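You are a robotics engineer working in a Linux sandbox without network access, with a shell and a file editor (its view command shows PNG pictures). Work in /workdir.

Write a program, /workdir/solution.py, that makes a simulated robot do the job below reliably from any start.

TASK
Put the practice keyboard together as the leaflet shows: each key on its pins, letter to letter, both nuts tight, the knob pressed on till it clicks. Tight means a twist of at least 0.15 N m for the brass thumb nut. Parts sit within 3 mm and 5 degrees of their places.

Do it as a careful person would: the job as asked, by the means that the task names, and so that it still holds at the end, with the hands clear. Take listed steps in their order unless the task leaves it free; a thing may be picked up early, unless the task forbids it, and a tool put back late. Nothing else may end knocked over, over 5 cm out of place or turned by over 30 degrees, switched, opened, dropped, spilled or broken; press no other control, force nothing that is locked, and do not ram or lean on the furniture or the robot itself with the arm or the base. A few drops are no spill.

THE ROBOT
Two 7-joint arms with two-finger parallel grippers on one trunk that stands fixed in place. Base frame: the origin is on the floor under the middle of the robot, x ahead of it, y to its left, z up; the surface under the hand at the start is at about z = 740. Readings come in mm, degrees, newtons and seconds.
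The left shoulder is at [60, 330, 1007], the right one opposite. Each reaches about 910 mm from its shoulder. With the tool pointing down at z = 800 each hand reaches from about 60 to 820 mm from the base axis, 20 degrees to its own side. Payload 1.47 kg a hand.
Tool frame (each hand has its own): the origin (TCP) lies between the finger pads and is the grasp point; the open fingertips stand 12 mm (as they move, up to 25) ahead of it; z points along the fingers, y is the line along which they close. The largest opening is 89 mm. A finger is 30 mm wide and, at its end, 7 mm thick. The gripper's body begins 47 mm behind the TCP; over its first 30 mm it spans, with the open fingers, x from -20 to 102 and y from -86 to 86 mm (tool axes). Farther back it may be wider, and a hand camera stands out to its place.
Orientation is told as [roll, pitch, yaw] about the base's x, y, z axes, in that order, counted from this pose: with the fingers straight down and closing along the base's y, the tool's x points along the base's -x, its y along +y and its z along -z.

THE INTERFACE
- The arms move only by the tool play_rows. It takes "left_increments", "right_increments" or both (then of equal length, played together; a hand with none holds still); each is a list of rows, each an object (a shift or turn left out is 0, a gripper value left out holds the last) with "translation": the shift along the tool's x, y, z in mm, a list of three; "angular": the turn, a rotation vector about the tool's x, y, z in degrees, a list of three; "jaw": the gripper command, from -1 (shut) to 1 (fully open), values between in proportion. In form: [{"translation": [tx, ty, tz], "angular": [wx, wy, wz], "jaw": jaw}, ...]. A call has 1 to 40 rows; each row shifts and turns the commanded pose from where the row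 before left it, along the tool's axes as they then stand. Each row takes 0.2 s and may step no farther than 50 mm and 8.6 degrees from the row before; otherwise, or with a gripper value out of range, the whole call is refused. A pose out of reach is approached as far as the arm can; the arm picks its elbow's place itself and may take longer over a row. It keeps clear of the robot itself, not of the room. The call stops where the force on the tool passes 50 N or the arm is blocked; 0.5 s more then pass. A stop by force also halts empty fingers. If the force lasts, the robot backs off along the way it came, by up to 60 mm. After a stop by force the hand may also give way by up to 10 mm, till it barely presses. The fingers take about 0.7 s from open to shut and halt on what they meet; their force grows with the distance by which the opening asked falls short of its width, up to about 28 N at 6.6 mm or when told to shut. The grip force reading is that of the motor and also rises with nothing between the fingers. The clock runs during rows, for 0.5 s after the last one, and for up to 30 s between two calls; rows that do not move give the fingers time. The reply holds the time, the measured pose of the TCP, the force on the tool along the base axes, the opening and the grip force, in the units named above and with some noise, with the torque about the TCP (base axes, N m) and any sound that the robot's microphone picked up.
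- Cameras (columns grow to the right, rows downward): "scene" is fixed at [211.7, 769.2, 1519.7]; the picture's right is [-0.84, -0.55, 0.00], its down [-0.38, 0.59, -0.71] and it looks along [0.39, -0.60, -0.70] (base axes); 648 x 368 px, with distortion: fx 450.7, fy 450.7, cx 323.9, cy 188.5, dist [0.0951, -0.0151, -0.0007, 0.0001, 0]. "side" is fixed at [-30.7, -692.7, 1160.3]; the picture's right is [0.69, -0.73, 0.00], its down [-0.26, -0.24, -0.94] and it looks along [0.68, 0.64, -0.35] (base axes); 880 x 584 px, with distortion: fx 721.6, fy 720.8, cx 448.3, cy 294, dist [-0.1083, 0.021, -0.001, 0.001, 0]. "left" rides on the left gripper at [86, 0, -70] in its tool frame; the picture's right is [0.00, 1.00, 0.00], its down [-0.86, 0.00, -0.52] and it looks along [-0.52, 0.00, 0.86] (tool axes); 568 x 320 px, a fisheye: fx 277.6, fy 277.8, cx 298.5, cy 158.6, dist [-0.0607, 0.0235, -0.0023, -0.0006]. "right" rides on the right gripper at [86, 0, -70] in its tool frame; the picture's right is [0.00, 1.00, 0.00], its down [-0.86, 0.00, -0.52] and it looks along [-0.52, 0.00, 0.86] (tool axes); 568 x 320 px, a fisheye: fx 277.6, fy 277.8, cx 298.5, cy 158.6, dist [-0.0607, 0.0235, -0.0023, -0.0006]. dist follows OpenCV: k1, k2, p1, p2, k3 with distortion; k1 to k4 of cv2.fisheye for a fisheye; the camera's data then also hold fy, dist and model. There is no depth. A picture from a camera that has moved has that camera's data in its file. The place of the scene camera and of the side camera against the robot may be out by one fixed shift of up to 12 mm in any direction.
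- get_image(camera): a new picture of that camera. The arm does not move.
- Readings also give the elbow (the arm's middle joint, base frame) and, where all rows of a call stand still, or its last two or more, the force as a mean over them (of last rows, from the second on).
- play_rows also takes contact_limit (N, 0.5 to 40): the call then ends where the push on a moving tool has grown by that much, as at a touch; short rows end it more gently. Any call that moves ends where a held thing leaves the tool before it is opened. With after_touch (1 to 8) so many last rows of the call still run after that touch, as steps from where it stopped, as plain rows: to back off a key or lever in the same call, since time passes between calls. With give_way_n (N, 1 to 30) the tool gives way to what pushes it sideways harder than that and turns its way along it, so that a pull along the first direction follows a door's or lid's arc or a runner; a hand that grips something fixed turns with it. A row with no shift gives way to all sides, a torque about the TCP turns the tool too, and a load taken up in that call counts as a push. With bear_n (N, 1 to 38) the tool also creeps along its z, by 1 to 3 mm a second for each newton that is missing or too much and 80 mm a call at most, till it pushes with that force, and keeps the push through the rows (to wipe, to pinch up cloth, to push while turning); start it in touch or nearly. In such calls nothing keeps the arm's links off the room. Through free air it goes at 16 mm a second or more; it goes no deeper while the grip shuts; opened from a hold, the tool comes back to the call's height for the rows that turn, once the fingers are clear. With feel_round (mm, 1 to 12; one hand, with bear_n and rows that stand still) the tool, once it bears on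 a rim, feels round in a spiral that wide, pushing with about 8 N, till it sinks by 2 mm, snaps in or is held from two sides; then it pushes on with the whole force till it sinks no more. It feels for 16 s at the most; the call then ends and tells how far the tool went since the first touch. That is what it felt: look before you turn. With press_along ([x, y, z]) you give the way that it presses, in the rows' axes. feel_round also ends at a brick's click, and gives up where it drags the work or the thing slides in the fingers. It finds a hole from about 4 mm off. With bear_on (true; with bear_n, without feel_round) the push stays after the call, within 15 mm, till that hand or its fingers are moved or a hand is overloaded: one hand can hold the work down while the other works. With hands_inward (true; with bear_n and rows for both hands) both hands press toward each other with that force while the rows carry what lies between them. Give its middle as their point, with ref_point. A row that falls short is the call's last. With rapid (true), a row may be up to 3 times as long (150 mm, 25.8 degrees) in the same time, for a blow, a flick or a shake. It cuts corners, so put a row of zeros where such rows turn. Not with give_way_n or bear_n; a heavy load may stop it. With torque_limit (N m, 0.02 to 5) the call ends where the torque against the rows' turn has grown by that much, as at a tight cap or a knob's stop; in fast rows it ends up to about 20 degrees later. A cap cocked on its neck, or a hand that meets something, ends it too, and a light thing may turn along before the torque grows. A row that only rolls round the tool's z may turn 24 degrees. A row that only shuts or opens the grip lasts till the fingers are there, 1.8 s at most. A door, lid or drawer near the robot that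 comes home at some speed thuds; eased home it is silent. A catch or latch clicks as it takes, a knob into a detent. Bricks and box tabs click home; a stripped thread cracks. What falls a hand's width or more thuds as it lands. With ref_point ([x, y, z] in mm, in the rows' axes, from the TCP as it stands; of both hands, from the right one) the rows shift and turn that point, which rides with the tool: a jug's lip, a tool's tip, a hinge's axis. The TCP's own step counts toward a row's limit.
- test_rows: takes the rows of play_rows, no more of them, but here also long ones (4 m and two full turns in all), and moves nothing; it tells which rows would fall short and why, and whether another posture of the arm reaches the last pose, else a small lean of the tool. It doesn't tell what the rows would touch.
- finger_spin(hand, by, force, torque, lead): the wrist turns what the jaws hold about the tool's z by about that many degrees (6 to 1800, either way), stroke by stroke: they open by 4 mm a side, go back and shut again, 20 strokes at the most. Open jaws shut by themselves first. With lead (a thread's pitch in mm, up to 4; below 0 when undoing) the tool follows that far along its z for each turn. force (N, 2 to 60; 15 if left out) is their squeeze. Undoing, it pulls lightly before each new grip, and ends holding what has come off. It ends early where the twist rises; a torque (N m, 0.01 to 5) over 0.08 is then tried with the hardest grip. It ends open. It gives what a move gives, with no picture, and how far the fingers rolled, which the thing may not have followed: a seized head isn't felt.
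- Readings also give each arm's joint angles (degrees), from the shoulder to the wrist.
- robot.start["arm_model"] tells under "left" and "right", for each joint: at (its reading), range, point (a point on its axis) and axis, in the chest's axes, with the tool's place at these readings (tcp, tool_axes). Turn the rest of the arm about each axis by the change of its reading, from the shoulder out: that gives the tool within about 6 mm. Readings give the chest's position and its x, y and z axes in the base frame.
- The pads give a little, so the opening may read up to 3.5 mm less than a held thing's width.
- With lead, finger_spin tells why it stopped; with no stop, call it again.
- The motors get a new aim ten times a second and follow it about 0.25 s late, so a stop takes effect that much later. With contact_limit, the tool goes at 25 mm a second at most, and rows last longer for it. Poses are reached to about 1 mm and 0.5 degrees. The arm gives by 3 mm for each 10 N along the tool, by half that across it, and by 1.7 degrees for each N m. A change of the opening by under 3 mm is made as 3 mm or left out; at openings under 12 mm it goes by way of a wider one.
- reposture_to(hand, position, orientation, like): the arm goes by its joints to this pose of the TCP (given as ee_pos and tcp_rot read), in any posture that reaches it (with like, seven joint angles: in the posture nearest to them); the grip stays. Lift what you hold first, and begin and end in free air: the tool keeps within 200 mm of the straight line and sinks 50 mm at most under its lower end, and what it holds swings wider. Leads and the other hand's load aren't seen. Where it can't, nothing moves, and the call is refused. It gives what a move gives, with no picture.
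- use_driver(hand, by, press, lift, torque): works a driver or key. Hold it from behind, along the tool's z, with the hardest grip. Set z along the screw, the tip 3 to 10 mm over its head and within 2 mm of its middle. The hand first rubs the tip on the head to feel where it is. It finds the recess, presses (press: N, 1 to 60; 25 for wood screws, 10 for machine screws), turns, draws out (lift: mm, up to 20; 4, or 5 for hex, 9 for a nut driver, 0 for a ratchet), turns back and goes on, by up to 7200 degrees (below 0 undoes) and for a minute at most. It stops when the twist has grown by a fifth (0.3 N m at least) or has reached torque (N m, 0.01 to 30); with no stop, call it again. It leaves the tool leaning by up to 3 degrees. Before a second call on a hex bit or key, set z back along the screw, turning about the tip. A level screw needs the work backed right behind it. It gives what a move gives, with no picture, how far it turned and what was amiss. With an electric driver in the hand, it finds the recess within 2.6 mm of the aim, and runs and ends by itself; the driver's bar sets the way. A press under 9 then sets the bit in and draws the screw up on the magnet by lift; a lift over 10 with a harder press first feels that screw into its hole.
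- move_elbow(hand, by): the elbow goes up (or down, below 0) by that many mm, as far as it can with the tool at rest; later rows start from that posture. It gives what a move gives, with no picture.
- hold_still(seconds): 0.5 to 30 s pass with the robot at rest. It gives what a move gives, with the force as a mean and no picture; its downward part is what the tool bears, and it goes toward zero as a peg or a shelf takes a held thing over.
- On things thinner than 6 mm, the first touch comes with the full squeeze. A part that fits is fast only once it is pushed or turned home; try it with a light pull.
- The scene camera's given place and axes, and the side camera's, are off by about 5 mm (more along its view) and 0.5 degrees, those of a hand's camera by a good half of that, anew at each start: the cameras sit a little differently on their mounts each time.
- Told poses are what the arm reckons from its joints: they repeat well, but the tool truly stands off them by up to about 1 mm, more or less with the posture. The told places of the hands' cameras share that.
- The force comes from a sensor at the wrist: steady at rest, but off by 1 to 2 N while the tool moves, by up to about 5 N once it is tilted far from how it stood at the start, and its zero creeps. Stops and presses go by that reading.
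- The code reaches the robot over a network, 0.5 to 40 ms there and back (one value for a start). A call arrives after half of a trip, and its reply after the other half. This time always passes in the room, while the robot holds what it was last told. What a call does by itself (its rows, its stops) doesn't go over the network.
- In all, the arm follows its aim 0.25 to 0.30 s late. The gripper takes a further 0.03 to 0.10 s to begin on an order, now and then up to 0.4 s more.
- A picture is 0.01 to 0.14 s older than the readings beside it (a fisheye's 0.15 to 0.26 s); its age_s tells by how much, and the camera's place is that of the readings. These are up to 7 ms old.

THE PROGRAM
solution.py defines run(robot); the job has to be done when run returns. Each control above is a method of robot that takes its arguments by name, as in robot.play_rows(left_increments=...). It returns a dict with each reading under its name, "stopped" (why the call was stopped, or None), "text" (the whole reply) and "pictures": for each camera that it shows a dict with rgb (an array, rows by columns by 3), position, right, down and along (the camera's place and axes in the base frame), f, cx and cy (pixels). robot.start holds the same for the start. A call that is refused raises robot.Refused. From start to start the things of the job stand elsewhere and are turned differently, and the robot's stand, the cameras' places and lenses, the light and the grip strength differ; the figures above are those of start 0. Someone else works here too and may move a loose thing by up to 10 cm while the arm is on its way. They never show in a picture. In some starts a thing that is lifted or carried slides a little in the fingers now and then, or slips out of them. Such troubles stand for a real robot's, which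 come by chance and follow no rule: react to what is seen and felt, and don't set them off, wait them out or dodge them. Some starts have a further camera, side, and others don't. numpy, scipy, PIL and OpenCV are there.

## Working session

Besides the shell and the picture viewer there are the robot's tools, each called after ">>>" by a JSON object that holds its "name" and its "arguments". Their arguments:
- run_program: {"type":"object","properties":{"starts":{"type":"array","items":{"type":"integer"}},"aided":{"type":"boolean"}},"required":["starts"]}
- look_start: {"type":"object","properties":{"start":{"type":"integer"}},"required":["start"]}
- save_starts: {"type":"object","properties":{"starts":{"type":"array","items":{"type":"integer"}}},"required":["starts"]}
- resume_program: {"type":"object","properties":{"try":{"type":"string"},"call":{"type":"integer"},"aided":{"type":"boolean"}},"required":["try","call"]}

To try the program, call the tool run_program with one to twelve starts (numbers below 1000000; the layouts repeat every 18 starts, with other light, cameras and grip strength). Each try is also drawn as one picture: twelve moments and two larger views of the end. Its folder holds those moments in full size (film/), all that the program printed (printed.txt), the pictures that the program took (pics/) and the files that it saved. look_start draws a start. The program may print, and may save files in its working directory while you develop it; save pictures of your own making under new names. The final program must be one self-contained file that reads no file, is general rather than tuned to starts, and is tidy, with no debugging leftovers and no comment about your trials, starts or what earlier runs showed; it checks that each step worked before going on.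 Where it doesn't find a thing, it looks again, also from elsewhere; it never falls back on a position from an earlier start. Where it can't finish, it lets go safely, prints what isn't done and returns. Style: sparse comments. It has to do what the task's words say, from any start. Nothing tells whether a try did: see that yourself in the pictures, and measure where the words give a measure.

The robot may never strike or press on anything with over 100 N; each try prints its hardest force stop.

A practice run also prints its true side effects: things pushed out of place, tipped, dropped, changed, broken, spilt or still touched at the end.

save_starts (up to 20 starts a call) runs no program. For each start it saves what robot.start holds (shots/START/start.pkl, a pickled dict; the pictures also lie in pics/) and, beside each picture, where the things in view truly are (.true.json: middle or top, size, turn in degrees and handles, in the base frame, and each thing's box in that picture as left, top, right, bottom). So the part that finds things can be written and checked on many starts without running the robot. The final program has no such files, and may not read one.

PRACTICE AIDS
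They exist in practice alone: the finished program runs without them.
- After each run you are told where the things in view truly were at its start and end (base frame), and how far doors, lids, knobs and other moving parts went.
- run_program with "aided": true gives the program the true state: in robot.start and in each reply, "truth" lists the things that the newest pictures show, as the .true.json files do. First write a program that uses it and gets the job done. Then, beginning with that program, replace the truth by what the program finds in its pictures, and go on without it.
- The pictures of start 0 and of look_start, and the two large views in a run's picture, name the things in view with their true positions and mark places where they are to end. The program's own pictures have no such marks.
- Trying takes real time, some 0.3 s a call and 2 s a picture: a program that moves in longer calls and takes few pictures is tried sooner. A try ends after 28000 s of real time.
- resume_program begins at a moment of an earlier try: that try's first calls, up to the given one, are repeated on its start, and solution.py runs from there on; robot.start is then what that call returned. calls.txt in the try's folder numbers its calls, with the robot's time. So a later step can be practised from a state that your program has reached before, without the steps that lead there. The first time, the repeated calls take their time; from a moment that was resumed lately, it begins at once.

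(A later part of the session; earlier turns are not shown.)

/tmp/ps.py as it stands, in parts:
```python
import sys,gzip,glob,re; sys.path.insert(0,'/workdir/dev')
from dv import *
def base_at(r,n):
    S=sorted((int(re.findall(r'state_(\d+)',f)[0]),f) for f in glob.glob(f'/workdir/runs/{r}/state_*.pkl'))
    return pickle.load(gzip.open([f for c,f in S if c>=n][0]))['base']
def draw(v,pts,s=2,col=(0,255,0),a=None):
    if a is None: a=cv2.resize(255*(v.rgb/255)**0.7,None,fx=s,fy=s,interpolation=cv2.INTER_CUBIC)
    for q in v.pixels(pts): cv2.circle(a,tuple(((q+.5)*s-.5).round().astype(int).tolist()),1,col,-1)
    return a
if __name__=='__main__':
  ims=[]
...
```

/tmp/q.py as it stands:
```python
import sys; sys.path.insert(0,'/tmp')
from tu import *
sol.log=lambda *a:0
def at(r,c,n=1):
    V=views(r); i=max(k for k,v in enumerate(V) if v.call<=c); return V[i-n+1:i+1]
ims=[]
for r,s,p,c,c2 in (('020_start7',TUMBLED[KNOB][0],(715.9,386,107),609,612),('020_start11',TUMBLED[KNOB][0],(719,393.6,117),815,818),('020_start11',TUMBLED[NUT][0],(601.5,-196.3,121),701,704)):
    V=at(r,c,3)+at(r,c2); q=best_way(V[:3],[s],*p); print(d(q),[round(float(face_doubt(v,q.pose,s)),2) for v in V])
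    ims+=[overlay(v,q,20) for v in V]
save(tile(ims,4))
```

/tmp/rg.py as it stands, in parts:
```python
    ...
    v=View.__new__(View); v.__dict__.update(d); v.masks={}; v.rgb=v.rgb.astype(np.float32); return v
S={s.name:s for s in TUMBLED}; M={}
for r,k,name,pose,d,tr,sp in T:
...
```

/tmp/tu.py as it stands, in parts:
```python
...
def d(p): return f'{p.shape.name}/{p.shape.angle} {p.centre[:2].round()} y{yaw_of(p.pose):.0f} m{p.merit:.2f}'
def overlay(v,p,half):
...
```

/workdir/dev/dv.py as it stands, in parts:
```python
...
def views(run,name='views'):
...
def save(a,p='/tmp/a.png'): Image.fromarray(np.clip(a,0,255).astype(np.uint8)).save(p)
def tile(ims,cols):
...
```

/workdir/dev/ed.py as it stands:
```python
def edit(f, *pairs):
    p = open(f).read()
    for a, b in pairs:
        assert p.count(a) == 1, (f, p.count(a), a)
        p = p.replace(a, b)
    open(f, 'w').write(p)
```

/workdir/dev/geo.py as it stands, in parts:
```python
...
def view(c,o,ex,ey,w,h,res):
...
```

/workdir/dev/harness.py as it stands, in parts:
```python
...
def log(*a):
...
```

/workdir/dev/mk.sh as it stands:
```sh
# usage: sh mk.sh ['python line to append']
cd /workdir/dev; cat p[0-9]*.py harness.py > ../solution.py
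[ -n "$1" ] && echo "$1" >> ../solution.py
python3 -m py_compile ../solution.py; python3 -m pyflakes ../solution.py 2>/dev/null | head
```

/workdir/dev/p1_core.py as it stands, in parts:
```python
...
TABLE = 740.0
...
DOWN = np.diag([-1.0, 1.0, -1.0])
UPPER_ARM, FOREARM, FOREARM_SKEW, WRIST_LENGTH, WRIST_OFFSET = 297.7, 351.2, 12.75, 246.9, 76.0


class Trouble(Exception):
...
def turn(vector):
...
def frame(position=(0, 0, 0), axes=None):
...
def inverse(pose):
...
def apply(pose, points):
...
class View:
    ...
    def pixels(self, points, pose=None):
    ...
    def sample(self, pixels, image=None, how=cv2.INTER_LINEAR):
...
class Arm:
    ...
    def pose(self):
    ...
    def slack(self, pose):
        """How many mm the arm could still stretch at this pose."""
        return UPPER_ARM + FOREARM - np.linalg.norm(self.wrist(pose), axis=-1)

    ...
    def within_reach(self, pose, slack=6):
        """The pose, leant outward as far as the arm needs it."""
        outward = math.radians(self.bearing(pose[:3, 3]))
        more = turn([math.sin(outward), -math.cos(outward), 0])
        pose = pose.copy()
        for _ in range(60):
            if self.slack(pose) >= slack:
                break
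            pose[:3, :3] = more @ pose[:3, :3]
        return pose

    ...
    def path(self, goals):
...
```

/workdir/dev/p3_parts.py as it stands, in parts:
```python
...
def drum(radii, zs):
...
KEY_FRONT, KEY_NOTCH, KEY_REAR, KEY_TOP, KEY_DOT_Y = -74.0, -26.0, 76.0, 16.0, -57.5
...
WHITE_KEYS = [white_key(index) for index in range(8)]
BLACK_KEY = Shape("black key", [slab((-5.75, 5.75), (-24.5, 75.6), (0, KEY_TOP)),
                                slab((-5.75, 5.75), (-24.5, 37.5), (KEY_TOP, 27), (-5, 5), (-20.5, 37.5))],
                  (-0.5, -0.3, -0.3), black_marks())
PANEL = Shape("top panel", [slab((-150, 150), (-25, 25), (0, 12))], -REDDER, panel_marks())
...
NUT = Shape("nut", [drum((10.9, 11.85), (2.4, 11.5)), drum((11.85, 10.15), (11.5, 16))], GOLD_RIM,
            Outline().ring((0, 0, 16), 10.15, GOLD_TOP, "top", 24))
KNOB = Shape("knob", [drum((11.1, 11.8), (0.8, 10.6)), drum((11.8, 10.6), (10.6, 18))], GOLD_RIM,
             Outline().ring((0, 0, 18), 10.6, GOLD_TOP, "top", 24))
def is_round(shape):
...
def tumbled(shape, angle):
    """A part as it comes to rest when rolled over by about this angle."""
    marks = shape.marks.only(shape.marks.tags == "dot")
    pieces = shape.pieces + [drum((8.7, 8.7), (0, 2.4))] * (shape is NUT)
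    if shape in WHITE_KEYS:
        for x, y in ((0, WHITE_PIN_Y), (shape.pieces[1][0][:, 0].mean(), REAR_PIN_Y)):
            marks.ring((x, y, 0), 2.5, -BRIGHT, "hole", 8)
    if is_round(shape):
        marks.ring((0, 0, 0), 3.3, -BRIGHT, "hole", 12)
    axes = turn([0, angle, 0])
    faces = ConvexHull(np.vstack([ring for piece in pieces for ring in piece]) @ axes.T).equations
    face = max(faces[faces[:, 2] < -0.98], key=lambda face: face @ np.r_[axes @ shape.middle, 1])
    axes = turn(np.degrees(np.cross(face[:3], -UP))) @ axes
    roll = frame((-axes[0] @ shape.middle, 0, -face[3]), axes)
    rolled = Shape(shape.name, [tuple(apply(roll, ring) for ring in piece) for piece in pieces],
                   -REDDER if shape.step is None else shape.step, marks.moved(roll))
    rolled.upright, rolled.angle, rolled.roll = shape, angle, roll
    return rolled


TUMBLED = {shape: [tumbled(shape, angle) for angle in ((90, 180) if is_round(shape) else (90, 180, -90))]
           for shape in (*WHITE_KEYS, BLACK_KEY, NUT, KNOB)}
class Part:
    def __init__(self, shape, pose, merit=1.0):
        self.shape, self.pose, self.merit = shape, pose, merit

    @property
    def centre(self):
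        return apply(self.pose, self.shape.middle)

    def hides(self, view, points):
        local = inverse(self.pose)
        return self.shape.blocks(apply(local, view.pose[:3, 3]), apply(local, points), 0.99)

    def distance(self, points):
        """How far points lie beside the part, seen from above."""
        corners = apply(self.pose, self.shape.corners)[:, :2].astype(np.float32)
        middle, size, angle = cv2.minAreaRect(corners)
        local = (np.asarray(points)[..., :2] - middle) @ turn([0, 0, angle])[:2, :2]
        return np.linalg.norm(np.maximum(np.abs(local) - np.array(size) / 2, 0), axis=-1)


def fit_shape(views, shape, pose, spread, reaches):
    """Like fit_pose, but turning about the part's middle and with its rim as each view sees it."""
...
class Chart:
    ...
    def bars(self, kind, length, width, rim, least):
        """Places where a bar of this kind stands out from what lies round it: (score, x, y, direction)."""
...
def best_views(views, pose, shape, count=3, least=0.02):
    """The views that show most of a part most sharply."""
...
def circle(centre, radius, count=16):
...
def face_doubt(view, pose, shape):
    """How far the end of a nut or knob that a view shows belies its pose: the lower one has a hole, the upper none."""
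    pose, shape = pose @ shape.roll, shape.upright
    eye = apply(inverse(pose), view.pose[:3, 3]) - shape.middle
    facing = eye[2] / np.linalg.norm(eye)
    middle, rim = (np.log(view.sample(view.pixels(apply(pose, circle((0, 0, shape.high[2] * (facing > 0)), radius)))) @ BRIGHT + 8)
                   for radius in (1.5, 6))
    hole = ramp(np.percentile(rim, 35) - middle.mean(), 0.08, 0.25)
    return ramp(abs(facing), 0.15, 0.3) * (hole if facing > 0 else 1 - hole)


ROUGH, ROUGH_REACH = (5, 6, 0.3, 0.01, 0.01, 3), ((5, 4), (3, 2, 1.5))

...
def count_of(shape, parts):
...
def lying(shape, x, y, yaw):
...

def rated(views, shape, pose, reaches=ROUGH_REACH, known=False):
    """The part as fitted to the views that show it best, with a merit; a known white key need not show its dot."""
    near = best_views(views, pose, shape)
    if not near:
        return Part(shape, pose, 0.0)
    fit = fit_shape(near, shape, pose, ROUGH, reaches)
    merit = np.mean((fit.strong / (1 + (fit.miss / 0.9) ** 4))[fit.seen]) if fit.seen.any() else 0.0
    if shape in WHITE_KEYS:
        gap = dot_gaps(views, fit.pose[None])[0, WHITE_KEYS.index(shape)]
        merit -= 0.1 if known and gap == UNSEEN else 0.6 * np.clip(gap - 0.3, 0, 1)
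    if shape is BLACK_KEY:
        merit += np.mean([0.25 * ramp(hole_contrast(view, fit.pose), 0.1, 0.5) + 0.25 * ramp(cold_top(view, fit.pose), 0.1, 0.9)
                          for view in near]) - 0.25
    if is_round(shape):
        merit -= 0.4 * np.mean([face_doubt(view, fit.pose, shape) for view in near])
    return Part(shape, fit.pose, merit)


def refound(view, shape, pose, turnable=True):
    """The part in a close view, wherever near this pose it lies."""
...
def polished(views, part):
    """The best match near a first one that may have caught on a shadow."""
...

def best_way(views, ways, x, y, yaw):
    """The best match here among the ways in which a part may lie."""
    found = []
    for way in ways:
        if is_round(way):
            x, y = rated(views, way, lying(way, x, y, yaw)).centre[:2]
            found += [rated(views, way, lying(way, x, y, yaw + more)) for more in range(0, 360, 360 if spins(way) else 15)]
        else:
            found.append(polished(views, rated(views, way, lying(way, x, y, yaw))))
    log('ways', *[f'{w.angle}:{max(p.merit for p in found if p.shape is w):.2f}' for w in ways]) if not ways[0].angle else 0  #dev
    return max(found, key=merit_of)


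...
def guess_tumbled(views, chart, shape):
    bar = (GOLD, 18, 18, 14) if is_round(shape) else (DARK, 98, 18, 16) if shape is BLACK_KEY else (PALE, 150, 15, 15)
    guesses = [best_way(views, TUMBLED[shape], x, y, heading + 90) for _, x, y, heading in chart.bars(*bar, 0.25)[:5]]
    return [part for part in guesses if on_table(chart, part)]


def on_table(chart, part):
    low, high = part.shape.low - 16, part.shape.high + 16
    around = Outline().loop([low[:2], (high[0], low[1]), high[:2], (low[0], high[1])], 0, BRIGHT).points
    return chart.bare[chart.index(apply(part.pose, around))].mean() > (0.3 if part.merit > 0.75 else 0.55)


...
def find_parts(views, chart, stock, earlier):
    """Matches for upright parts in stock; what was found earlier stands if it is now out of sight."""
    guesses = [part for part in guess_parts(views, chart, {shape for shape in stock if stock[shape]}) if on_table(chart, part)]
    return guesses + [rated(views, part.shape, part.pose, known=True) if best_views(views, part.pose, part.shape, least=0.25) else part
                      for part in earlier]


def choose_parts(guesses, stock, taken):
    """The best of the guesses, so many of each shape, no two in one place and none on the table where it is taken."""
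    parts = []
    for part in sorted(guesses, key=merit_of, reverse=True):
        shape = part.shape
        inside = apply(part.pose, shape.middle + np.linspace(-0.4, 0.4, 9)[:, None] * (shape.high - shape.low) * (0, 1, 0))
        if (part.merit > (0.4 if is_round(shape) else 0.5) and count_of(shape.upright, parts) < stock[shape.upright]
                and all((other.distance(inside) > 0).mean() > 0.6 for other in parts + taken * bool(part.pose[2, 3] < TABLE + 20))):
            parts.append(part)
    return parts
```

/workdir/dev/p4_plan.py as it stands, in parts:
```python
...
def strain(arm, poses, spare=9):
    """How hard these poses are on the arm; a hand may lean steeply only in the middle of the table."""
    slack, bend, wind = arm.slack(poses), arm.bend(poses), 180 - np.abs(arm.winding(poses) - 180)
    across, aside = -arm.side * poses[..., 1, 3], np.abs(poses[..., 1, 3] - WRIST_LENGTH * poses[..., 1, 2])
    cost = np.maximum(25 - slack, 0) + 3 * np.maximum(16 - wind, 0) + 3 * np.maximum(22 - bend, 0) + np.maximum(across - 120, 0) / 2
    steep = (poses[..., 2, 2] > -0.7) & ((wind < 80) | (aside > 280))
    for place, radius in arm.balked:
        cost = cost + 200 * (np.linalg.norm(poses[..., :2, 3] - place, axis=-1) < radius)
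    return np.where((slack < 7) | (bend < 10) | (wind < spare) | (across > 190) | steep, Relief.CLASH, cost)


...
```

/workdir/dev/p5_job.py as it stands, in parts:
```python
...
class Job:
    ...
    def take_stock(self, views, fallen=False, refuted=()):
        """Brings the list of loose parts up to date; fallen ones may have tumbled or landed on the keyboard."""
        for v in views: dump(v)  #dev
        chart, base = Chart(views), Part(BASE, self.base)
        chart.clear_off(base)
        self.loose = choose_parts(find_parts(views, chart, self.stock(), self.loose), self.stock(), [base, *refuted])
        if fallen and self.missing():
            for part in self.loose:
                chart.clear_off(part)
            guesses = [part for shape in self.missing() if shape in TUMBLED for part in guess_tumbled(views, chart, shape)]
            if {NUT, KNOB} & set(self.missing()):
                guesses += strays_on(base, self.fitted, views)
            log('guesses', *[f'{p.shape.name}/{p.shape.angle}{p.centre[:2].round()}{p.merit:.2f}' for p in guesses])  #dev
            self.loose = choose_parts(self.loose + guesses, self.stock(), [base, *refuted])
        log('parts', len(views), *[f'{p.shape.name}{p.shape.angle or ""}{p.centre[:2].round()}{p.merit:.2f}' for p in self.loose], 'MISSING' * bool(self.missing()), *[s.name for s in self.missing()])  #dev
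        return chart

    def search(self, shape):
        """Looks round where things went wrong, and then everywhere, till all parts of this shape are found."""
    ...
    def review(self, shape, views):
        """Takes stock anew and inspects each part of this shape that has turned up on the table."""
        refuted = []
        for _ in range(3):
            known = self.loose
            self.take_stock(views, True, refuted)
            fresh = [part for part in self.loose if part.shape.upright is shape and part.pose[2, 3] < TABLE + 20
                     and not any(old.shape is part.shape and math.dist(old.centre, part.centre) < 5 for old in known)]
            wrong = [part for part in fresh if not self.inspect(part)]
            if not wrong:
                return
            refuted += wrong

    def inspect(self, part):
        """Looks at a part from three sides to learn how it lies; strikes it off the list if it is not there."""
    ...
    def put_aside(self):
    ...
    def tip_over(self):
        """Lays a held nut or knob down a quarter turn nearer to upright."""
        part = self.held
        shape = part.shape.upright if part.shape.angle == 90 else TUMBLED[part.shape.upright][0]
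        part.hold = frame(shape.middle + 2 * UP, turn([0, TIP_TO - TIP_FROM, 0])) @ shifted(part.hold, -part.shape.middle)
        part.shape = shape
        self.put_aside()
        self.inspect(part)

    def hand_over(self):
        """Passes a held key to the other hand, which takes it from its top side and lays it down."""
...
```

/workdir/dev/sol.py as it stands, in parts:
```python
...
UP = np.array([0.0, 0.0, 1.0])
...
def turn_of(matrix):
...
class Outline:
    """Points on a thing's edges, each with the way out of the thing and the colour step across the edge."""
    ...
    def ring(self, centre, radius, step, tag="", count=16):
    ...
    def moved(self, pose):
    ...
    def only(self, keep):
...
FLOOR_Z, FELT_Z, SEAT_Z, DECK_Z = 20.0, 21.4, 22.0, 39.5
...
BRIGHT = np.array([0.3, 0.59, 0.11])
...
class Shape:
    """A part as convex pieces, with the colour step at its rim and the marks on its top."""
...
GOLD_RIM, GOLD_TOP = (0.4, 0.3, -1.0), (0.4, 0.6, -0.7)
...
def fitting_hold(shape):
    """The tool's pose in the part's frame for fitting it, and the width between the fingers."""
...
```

```bash
cd /workdir/dev; mkdir -p bak3; cp p[0-9]*.py bak3/; python3 - <<'E'
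from ed import edit
edit('p1_core.py',
('''        """The pose, leant outward as far as the arm needs it."""''','''        """The pose, leant outward or inward as far as the arm needs it."""'''),
('''            if self.slack(pose) >= slack:
                break
            pose[:3, :3] = more @ pose[:3, :3]
''','''            now = self.slack(pose)
            if slack <= now <= FOLDED - 15:
                break
            pose[:3, :3] = (more if now < slack else more.T) @ pose[:3, :3]
'''),
('''297.7, 351.2, 12.75, 246.9, 76.0
''','''297.7, 351.2, 12.75, 246.9, 76.0
FOLDED = 500.0
'''),
('''"""How many mm the arm could still stretch at this pose."""''','''"""How many mm the arm could still stretch at this pose; it bends no further than to FOLDED."""'''))
edit('p4_plan.py',
('''    cost = np.maximum(25 - slack, 0) + 3 * np.maximum(16 - wind, 0) + 3 * np.maximum(22 - bend, 0) + np.maximum(across - 120, 0) / 2
''','''    slack = np.minimum(slack, FOLDED + 7 - slack)
    cost = np.maximum(25 - slack, 0) + 3 * np.maximum(16 - wind, 0) + 3 * np.maximum(22 - bend, 0) + np.maximum(across - 120, 0) / 2
'''))
edit('p3_parts.py',
('''    pieces = shape.pieces + [drum((8.7, 8.7), (0, 2.4))] * (shape is NUT)
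''','''    pieces = [drum((12, 12), (0.3, 18))] if shape is KNOB else shape.pieces + [drum((8.7, 8.7), (0, 2.4))] * (shape is NUT)
'''),
('''        marks.ring((0, 0, 0), 3.3, -BRIGHT, "hole", 12)
''','''        marks.ring((0, 0, 0.4), 3.3, -BRIGHT, "hole", 12)
'''),
('''    middle, rim = (np.log(view.sample(view.pixels(apply(pose, circle((0, 0, shape.high[2] * (facing > 0)), radius)))) @ BRIGHT + 8)
                   for radius in (1.5, 6))
''','''    end = (0, 0, shape.high[2] if facing > 0 else 0.4)
    middle, rim = (np.log(view.sample(view.pixels(apply(pose, circle(end, radius)))) @ BRIGHT + 8) for radius in (1.5, 6))
'''),
('''    def hides(self, view, points):''','''    @property
    def on_table(self):
        return self.centre[2] < TABLE + DECK_Z

    def among(self, parts):
        return any(part.shape is self.shape and math.dist(part.centre, self.centre) < 5 for part in parts)

    def hides(self, view, points):'''),
('''def rated(views, shape, pose, reaches=ROUGH_REACH, known=False):
    """The part as fitted to the views that show it best, with a merit; a known white key need not show its dot."""''',
'''def rated(views, shape, pose, reaches=ROUGH_REACH, known=False, spread=ROUGH):
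    """The part as fitted to the views that show it best, with a merit; a known one need not show its dot or hole."""'''),
('''fit_shape(near, shape, pose, ROUGH, reaches)''','''fit_shape(near, shape, pose, spread, reaches)'''),
('''    if is_round(shape):
        merit -= 0.4''','''    if is_round(shape) and not (known and shape.angle):
        merit -= 0.4'''),
('''ROUGH, ROUGH_REACH = (5, 6, 0.3, 0.01, 0.01, 3), ((5, 4), (3, 2, 1.5))''','''ROUGH, TILTED, ROUGH_REACH = (5, 6, 0.3, 0.01, 0.01, 3), (5, 6, 3, 3, 1, 3), ((5, 4), (3, 2, 1.5))'''),
('''def best_way(views, ways, x, y, yaw):''','''def propped(views, part):
    """A better match for a key, if there is one, with either end or both resting on other parts."""
    if part.merit > 0.75 or len(best_views(views, part.pose, part.shape)) < 2:
        return part
    middle, slope = frame(part.shape.middle), math.degrees(KEY_TOP / np.ptp(part.shape.corners[:, 1]))
    poses = [part.pose @ middle @ frame((0, 0, lift), turn([tilt, 0, yaw])) @ inverse(middle)
             for lift, tilt in ((8, slope), (8, -slope), (16, 0)) for yaw in (0, 180)]
    best = max((rated(views, part.shape, pose, spread=TILTED) for pose in poses), key=merit_of)
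    best.merit -= 0.08
    return max(part, best, key=merit_of) if apply(best.pose, part.shape.corners)[:, 2].min() > TABLE - 3 else part


def best_way(views, ways, x, y, yaw):'''),
('''            found.append(polished(views, rated(views, way, lying(way, x, y, yaw))))''',
'''            part = polished(views, rated(views, way, lying(way, x, y, yaw)))
            found.append(part if way is PANEL else propped(views, part))'''),
('''    guesses = [best_way(views, TUMBLED[shape], x, y, heading + 90) for _, x, y, heading in chart.bars(*bar, 0.25)[:5]]''',
'''    guesses = [best_way(views, [shape, *TUMBLED[shape]], x, y, heading + 90) for _, x, y, heading in chart.bars(*bar, 0.25)[:5]]'''),
('''parts + taken * bool(part.pose[2, 3] < TABLE + 20))''','''parts + taken * bool(part.on_table))'''),
)
edit('p3_parts.py',('def on_table(chart, part):','def in_the_open(chart, part):'),('return [part for part in guesses if on_table(chart, part)]','return [part for part in guesses if in_the_open(chart, part)]'),
('if stock[shape]}) if on_table(chart, part)]','if stock[shape]}) if in_the_open(chart, part)]'),
("    log('ways', *[f'{w.angle}:{max(p.merit for p in found if p.shape is w):.2f}' for w in ways]) if not ways[0].angle else 0  #dev\n",
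 "    log('ways', *[f'{w.angle}:{max(p.merit for p in found if p.shape is w):.2f}' for w in ways])  #dev\n"))
edit('p5_job.py',
('''        self.loose = choose_parts(find_parts(views, chart, self.stock(), self.loose), self.stock(), [base, *refuted])
''','''        earlier, taken = self.loose, [base, *refuted]
        self.loose = choose_parts(find_parts(views, chart, self.stock(), earlier), self.stock(), taken)
'''),
('''            self.loose = choose_parts(self.loose + guesses, self.stock(), [base, *refuted])
''','''            kept = [part for part in self.loose if part.among(earlier)]
            stock = {shape: count - count_of(shape, kept) for shape, count in self.stock().items()}
            self.loose = kept + choose_parts([part for part in self.loose if part not in kept] + guesses, stock, taken + kept)
'''),
('''            fresh = [part for part in self.loose if part.shape.upright is shape and part.pose[2, 3] < TABLE + 20
                     and not any(old.shape is part.shape and math.dist(old.centre, part.centre) < 5 for old in known)]
''','''            fresh = [part for part in self.loose if part.shape.upright is shape and part.on_table and not part.among(known)]
'''),
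('''        self.put_aside()
        self.inspect(part)
''','''        self.put_aside()
        if not self.inspect(part):
            self.search(shape.upright)
'''))
E
python3 /tmp/q.py; python3 /tmp/rg.py
cat > /tmp/q2.py <<'E'
import sys; sys.path.insert(0,'/tmp')
from tu import *
sol.log=print
def at(r,c,n=1):
    V=views(r); i=max(k for k,v in enumerate(V) if v.call<=c); return V[i-n+1:i+1]
ims=[]
for r,s,p,c in (('020_start7',TUMBLED[KNOB][0],(715.9,386,107),612),('020_start11',TUMBLED[KNOB][0],(719,393.6,117),818)):
    v=at(r,c)[0]; pose=lying(s,*p); q=refound(v,s,pose); print(d(q),face_doubt(v,q.pose,s))
    ims+=[overlay(v,q,22)]
for c in (159,199):
    V=at('020_start6',c,3); t=time.time(); q=best_way(V,[BLACK_KEY,*TUMBLED[BLACK_KEY]],438,20,176); ims+=[overlay(v,q,70) for v in V]; print(d(q),q.centre,q.pose[:3,2],time.time()-t)
save(tile(ims,4))
E
python3 /tmp/q2.py
```

```text
knob/90 [715. 386.] y107 m0.55 [0.0, 0.0, 0.0, 0.0]
knob/90 [718. 394.] y118 m0.56 [0.0, 0.0, 0.0, 0.0]
nut/90 [ 602. -196.] y121 m0.79 [0.0, 0.0, 0.0, 0.0]
knob/90 [715. 387.] y108 m0.52 0.0
knob/90 [718. 394.] y116 m0.51 0.0
ways 0:0.29 90:0.71 180:0.32 -90:0.47
black key/90 [438.  22.] y175 m0.71 [437.85  21.55 754.83] [-0.    0.19  0.98] 5.105420351028442
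ways 0:0.22 90:0.73 180:0.32 -90:0.53
black key/90 [438.  21.] y175 m0.73 [438.46  20.86 754.36] [-0.01  0.18  0.98] 5.449760437011719Traceback (most recent call last):
  File "/tmp/rg.py", line 8, in <module>
    s=S[name]
      ~^^^^^^
KeyError: 'top panel'
```

View /tmp/a.png

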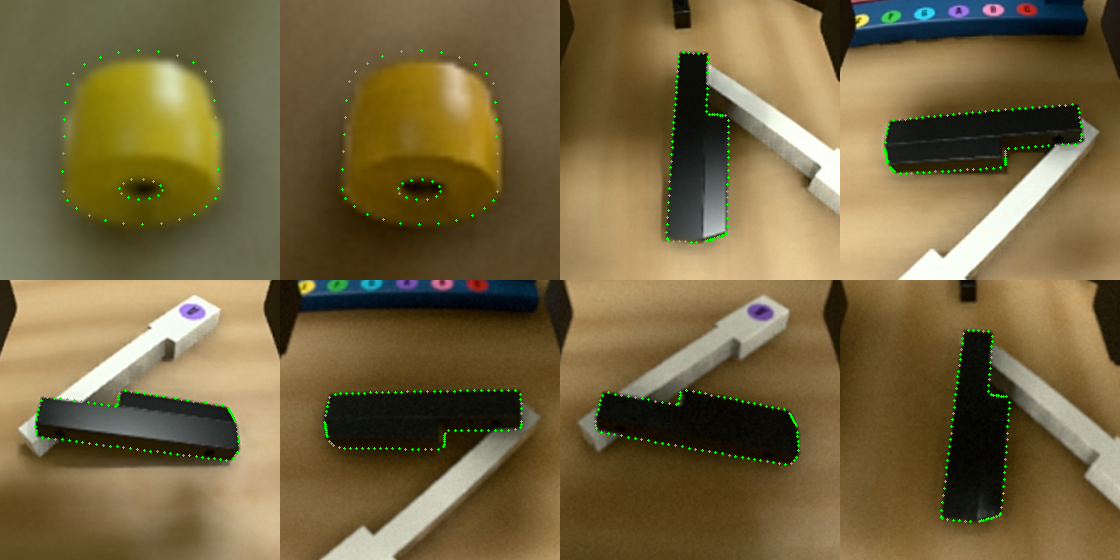

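```bash
cat > /tmp/q.py <<'E'
import sys; sys.path.insert(0,'/tmp')
from tu import *
sol.log=lambda *a:0
def at(r,c,n=1):
    V=views(r); i=max(k for k,v in enumerate(V) if v.call<=c); return V[i-n+1:i+1]
S=[(at(r,c,3),at(r,c2),p) for r,p,c,c2 in (('020_start7',(715.9,386,107),609,612),('020_start7',(715.9,386,107),655,658),('020_start11',(719,393.6,117),815,818),('020_start11',(719,393.6,117),863,866))]
for r0,r1 in((11.8,11.8),(12,12),(11.6,11.6),(12,11.5),(12,11)):
  for z0,z1 in ((0.8,17),(0.8,16.3),(0.8,17.6),(0.8,15.6)):
    axes=turn([0,90,0]); roll=frame((-9,0,max(r0,r1)),axes)
    marks=Outline().ring((0,0,z0),3.3,-BRIGHT,'hole',12)
    s=Shape('knob',[tuple(apply(roll,g) for g in drum((r0,r1),(z0,z1)))],GOLD_RIM,marks.moved(roll)); s.upright,s.angle,s.roll=KNOB,90,roll
    m=[]
    for V,W,p in S:
        q=rated(V,s,lying(s,*p)); q=rated(V,s,q.pose); m+=[q.merit,refound(W[0],s,q.pose).merit]
    print(r0,r1,z0,z1,np.array(m),np.mean(m).round(2))
E
python3 /tmp/q.py
```

```text
11.8 11.8 0.8 17 [0.65 0.63 0.68 0.64 0.76 0.66 0.73 0.69] 0.68
11.8 11.8 0.8 16.3 [0.62 0.66 0.63 0.68 0.68 0.7  0.66 0.71] 0.67
11.8 11.8 0.8 17.6 [0.62 0.55 0.63 0.58 0.71 0.62 0.71 0.62] 0.63
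11.8 11.8 0.8 15.6 [0.61 0.68 0.6  0.75 0.67 0.72 0.67 0.72] 0.68
12 12 0.8 17 [0.62 0.55 0.62 0.58 0.69 0.58 0.67 0.64] 0.62
12 12 0.8 16.3 [0.6  0.62 0.59 0.64 0.64 0.64 0.64 0.69] 0.63
12 12 0.8 17.6 [0.6  0.51 0.58 0.52 0.66 0.54 0.64 0.57] 0.58
12 12 0.8 15.6 [0.55 0.6  0.55 0.66 0.6  0.64 0.59 0.67] 0.61
11.6 11.6 0.8 17 [0.7  0.67 0.71 0.71 0.8  0.72 0.79 0.73] 0.73
11.6 11.6 0.8 16.3 [0.66 0.67 0.68 0.74 0.73 0.71 0.71 0.7 ] 0.7
11.6 11.6 0.8 17.6 [0.67 0.59 0.67 0.63 0.81 0.66 0.78 0.68] 0.69
11.6 11.6 0.8 15.6 [0.68 0.73 0.67 0.76 0.75 0.75 0.73 0.74] 0.72
12 11.5 0.8 17 [0.68 0.64 0.68 0.69 0.78 0.72 0.76 0.75] 0.71
12 11.5 0.8 16.3 [0.66 0.68 0.65 0.72 0.72 0.75 0.69 0.76] 0.7
12 11.5 0.8 17.6 [0.64 0.58 0.64 0.61 0.75 0.66 0.74 0.68] 0.66
12 11.5 0.8 15.6 [0.62 0.67 0.62 0.7  0.71 0.73 0.67 0.79] 0.69
12 11 0.8 17 [0.76 0.74 0.75 0.8  0.84 0.82 0.84 0.86] 0.8
12 11 0.8 16.3 [0.68 0.77 0.69 0.79 0.76 0.78 0.74 0.82] 0.76
12 11 0.8 17.6 [0.73 0.73 0.73 0.75 0.87 0.78 0.85 0.82] 0.78
12 11 0.8 15.6 [0.7  0.77 0.7  0.78 0.76 0.83 0.74 0.85] 0.76
```

```bash
cat > /tmp/q.py <<'E'
import sys; sys.path.insert(0,'/tmp')
from tu import *
sol.log=lambda *a:0
def at(r,c,n=1):
    V=views(r); i=max(k for k,v in enumerate(V) if v.call<=c); return V[i-n+1:i+1]
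S=[(at(r,c,3),at(r,c2),p) for r,p,c,c2 in (('020_start7',(715.9,386,107),609,612),('020_start7',(715.9,386,107),655,658),('020_start11',(719,393.6,117),815,818),('020_start11',(719,393.6,117),863,866))]
for r0,r1 in((12,11),(12,10.6),(11.8,10.8),(11.8,10.4)):
  for z0,z1,tilt in ((0.4,17.4,0),(0.4,17.4,1),(0,18,1),(0.4,17,1)):
    a=tilt*math.degrees((r0-r1)/(z1-z0))
    axes=turn([0,90+a,0]); D=drum((r0,r1),(z0,z1)); roll=frame((-9,0,-(np.vstack(D)@axes.T)[:,2].min()),axes)
    marks=Outline().ring((0,0,z0),3.3,-BRIGHT,'hole',12)
    s=Shape('knob',[tuple(apply(roll,g) for g in D)],GOLD_RIM,marks.moved(roll)); s.upright,s.angle,s.roll=KNOB,90,roll
    m=[]
    for V,W,p in S:
        q=rated(V,s,lying(s,*p)); q=rated(V,s,q.pose); m+=[q.merit,refound(W[0],s,q.pose).merit]
    print(r0,r1,z0,z1,tilt,np.array(m),np.mean(m).round(2))
E
python3 /tmp/q.py
```

```text
12 11 0.4 17.4 0 [0.7  0.7  0.69 0.71 0.85 0.77 0.83 0.81] 0.76
12 11 0.4 17.4 1 [0.55 0.69 0.53 0.66 0.82 0.75 0.78 0.8 ] 0.7
12 11 0 18 1 [0.47 0.59 0.43 0.61 0.71 0.69 0.69 0.7 ] 0.61
12 11 0.4 17 1 [0.6  0.73 0.6  0.7  0.84 0.79 0.8  0.85] 0.74
12 10.6 0.4 17.4 0 [0.77 0.76 0.75 0.78 0.88 0.83 0.84 0.85] 0.81
12 10.6 0.4 17.4 1 [0.55 0.76 0.52 0.72 0.77 0.81 0.76 0.8 ] 0.71
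12 10.6 0 18 1 [0.44 0.67 0.4  0.67 0.67 0.75 0.69 0.76] 0.63
12 10.6 0.4 17 1 [0.6  0.79 0.56 0.76 0.78 0.84 0.76 0.84] 0.74
11.8 10.8 0.4 17.4 0 [0.76 0.78 0.75 0.78 0.87 0.8  0.85 0.81] 0.8
11.8 10.8 0.4 17.4 1 [0.61 0.76 0.59 0.72 0.84 0.81 0.81 0.83] 0.75
11.8 10.8 0 18 1 [0.49 0.63 0.5  0.66 0.71 0.73 0.71 0.73] 0.64
11.8 10.8 0.4 17 1 [0.65 0.79 0.65 0.79 0.83 0.84 0.81 0.86] 0.78
11.8 10.4 0.4 17.4 0 [0.78 0.77 0.79 0.79 0.85 0.81 0.83 0.78] 0.8
11.8 10.4 0.4 17.4 1 [0.58 0.74 0.54 0.73 0.74 0.79 0.72 0.77] 0.7
11.8 10.4 0 18 1 [0.46 0.67 0.44 0.69 0.69 0.75 0.69 0.74] 0.64
11.8 10.4 0.4 17 1 [0.61 0.76 0.57 0.77 0.72 0.79 0.71 0.76] 0.71
```

```bash
cd /workdir/dev; python3 - <<'E'
from ed import edit
edit('p3_parts.py',
('''    marks = shape.marks.only(shape.marks.tags == "dot")
    pieces = [drum((12, 12), (0.3, 18))] if shape is KNOB else shape.pieces + [drum((8.7, 8.7), (0, 2.4))] * (shape is NUT)
''','''    marks, axes = shape.marks.only(shape.marks.tags == "dot"), turn([0, angle, 0])
    pieces = [drum((11.9, 10.6), (0.5, 17.3))] if shape is KNOB else shape.pieces + [drum((8.7, 8.7), (0, 2.4))] * (shape is NUT)
    corners = np.vstack([ring for piece in pieces for ring in piece])
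'''),
('''    axes = turn([0, angle, 0])
    faces = ConvexHull(np.vstack([ring for piece in pieces for ring in piece]) @ axes.T).equations
    face = max(faces[faces[:, 2] < -0.98], key=lambda face: face @ np.r_[axes @ shape.middle, 1])
    axes = turn(np.degrees(np.cross(face[:3], -UP))) @ axes
    roll = frame((-axes[0] @ shape.middle, 0, -face[3]), axes)
''','''    else:
        faces = ConvexHull(corners @ axes.T).equations
        face = max(faces[faces[:, 2] < -0.98], key=lambda face: face @ np.r_[axes @ shape.middle, 1])
        axes = turn(np.degrees(np.cross(face[:3], -UP))) @ axes
    roll = frame((-axes[0] @ shape.middle, 0, -(corners @ axes[2]).min()), axes)
'''))
E
cat > /tmp/q.py <<'E'
import sys; sys.path.insert(0,'/tmp')
from tu import *
sol.log=print
def at(r,c,n=1):
    V=views(r); i=max(k for k,v in enumerate(V) if v.call<=c); return V[i-n+1:i+1]
for r,s,p,c in (('020_start7',KNOB,(715.9,386,107),609),('020_start11',KNOB,(719,393.6,117),815),('020_start11',NUT,(601.5,-196.3,121),701),('020_start6',NUT,(691.9,-213.5,0),507),('020_start7',NUT,(674.6,316,0),492),('020_start7',NUT,(484.9,-152,0),469),('020_start11',NUT,(605,-220.8,0),722),('020_start6',NUT,(675.5,-196.8,0),539),('020_start7',KNOB,(602.3,314.6,0),755)):
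    V=at(r,c,3); q=best_way(V,[s,*TUMBLED[s]],*p); print(d(q))
for s in (NUT,KNOB,BLACK_KEY,WHITE_KEYS[1]):
  for w in TUMBLED[s]: print(s.name,w.angle,w.low.round(1),w.high.round(1),turn_of(w.roll[:3,:3]),fitting_hold(w)[0][:3,3],round(fitting_hold(w)[1],1))
E
python3 /tmp/q.py; sed -i 's/S={s.name:s for s in TUMBLED}/S={s.name:s for s in [*TUMBLED,PANEL]}/' /tmp/rg.py; python3 /tmp/rg.py
```

```text
ways 0:0.37 90:0.77 180:-0.11
knob/90 [716. 386.] y106 m0.77
ways 0:0.40 90:0.88 180:-0.12
knob/90 [719. 394.] y116 m0.88
ways 0:0.52 90:0.82 180:-0.03
nut/90 [ 602. -197.] y120 m0.82
ways 0:0.37 90:0.72 180:-0.08
nut/90 [ 692. -213.] y-75 m0.72
ways 0:0.53 90:0.73 180:0.08
nut/90 [675. 316.] y-87 m0.73
ways 0:0.25 90:0.53 180:0.85
nut/180 [ 485. -152.] y-0 m0.85
ways 0:0.62 90:0.51 180:0.23
nut/0 [ 605. -221.] y0 m0.62
ways 0:0.68 90:0.53 180:0.22
nut/0 [ 675. -197.] y0 m0.68
ways 0:0.92 90:0.37 180:0.19
knob/0 [602. 315.] y0 m0.92
nut 90 [ -9.2 -11.8   0. ] [ 6.8 11.8 23.7] [ 0. 90.  0.] [11.43  0.   29.62] 23.7
nut 180 [-11.8 -11.8   0. ] [11.8 11.8 16. ] [  0. 180.   0.] [ 9.4   0.   29.62] 23.7
knob 90 [ -8.9 -11.9   0. ] [ 7.9 11.9 23.8] [ 0. 90.  0.] [12.17  0.   29.62] 23.8
knob 180 [-11.9 -11.9   0. ] [11.9 11.9 16.8] [  0. 180.   0.] [ 9.73  0.   29.62] 23.8
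black key 90 [-13.5 -24.5   0. ] [13.5 75.6 11.5] [ 0. 90.  0.] [-5.5 62.  27.7] 16.0
black key 180 [ -5.8 -24.5   0. ] [ 5.8 75.6 27. ] [  0. 180.   0.] [-0.   62.   27.63] 11.5
black key -90 [-13.5 -24.5   0. ] [13.5 75.6 11.5] [ -0. -90.  -0.] [ 5.5 62.  27.7] 16.0
D 90 [ -8.  -74.4   0. ] [ 8.  76.2 24.7] [-2.07 89.98 -2.07] [ 0.  15.  27.7] 16.0
D 180 [-11.2 -74.    0. ] [11.2 76.  16. ] [  0. 180.   0.] [ 0.   15.   27.67] 13.1
D -90 [ -8.  -74.4   0. ] [ 8.  76.2 24.7] [ -2.07 -89.98   2.07] [ 0.  15.  27.7] 16.0
013_start9 61 nut 0.59 0.0
014_start38 63 nut 0.57 0.0
014_start41 74 nut 0.29 1.0
014_start41 79 nut 0.23 1.0
014_start41 84 nut 0.25 1.0
014_start41 89 nut 0.24 1.0
014_start53 99 nut 0.2 1.0
014_start53 104 nut 0.26 1.0
014_start53 109 nut 0.29 1.0
nut 40 [[0.2, 0.24, 0.79, 0.96, 0.98], [0.0, 0.0, 0.0, 1.0, 1.0]]
knob 8 [[0.88, 0.89, 0.96, 0.99, 0.99], [0.0, 0.0, 0.0, 0.0, 0.0]]
```

```bash
cd /workdir/dev; sh mk.sh; tail -3 ../solution.py; cat brief.sh
```

```text
        _run(_Spy(robot))
    finally:
        log('real', _tm.time() - t, 'cpu', _tm.process_time())
for r in "$@"; do echo "== $r"; grep -h "TROUBLE\|missed\|NOT SEATED\|travel\|MISSING\|real\|fetch\|Trace\|NOTE" /workdir/runs/$r/log.txt | sed 's/np.float64//g; s/array//g; s/parts \([0-9]*\) .*MISSING/parts \1 MISSING/' | cut -c1-170; echo "downs: $(grep -h ' down ' /workdir/runs/$r/log.txt | grep -v TROUBLE | awk '{printf "%s ", $4}')"; grep -h "heard\|left the\|leaves" /workdir/runs/$r/mycalls.txt | sed 's/\[[^]]*\]//g' | cut -c1-220; done
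```

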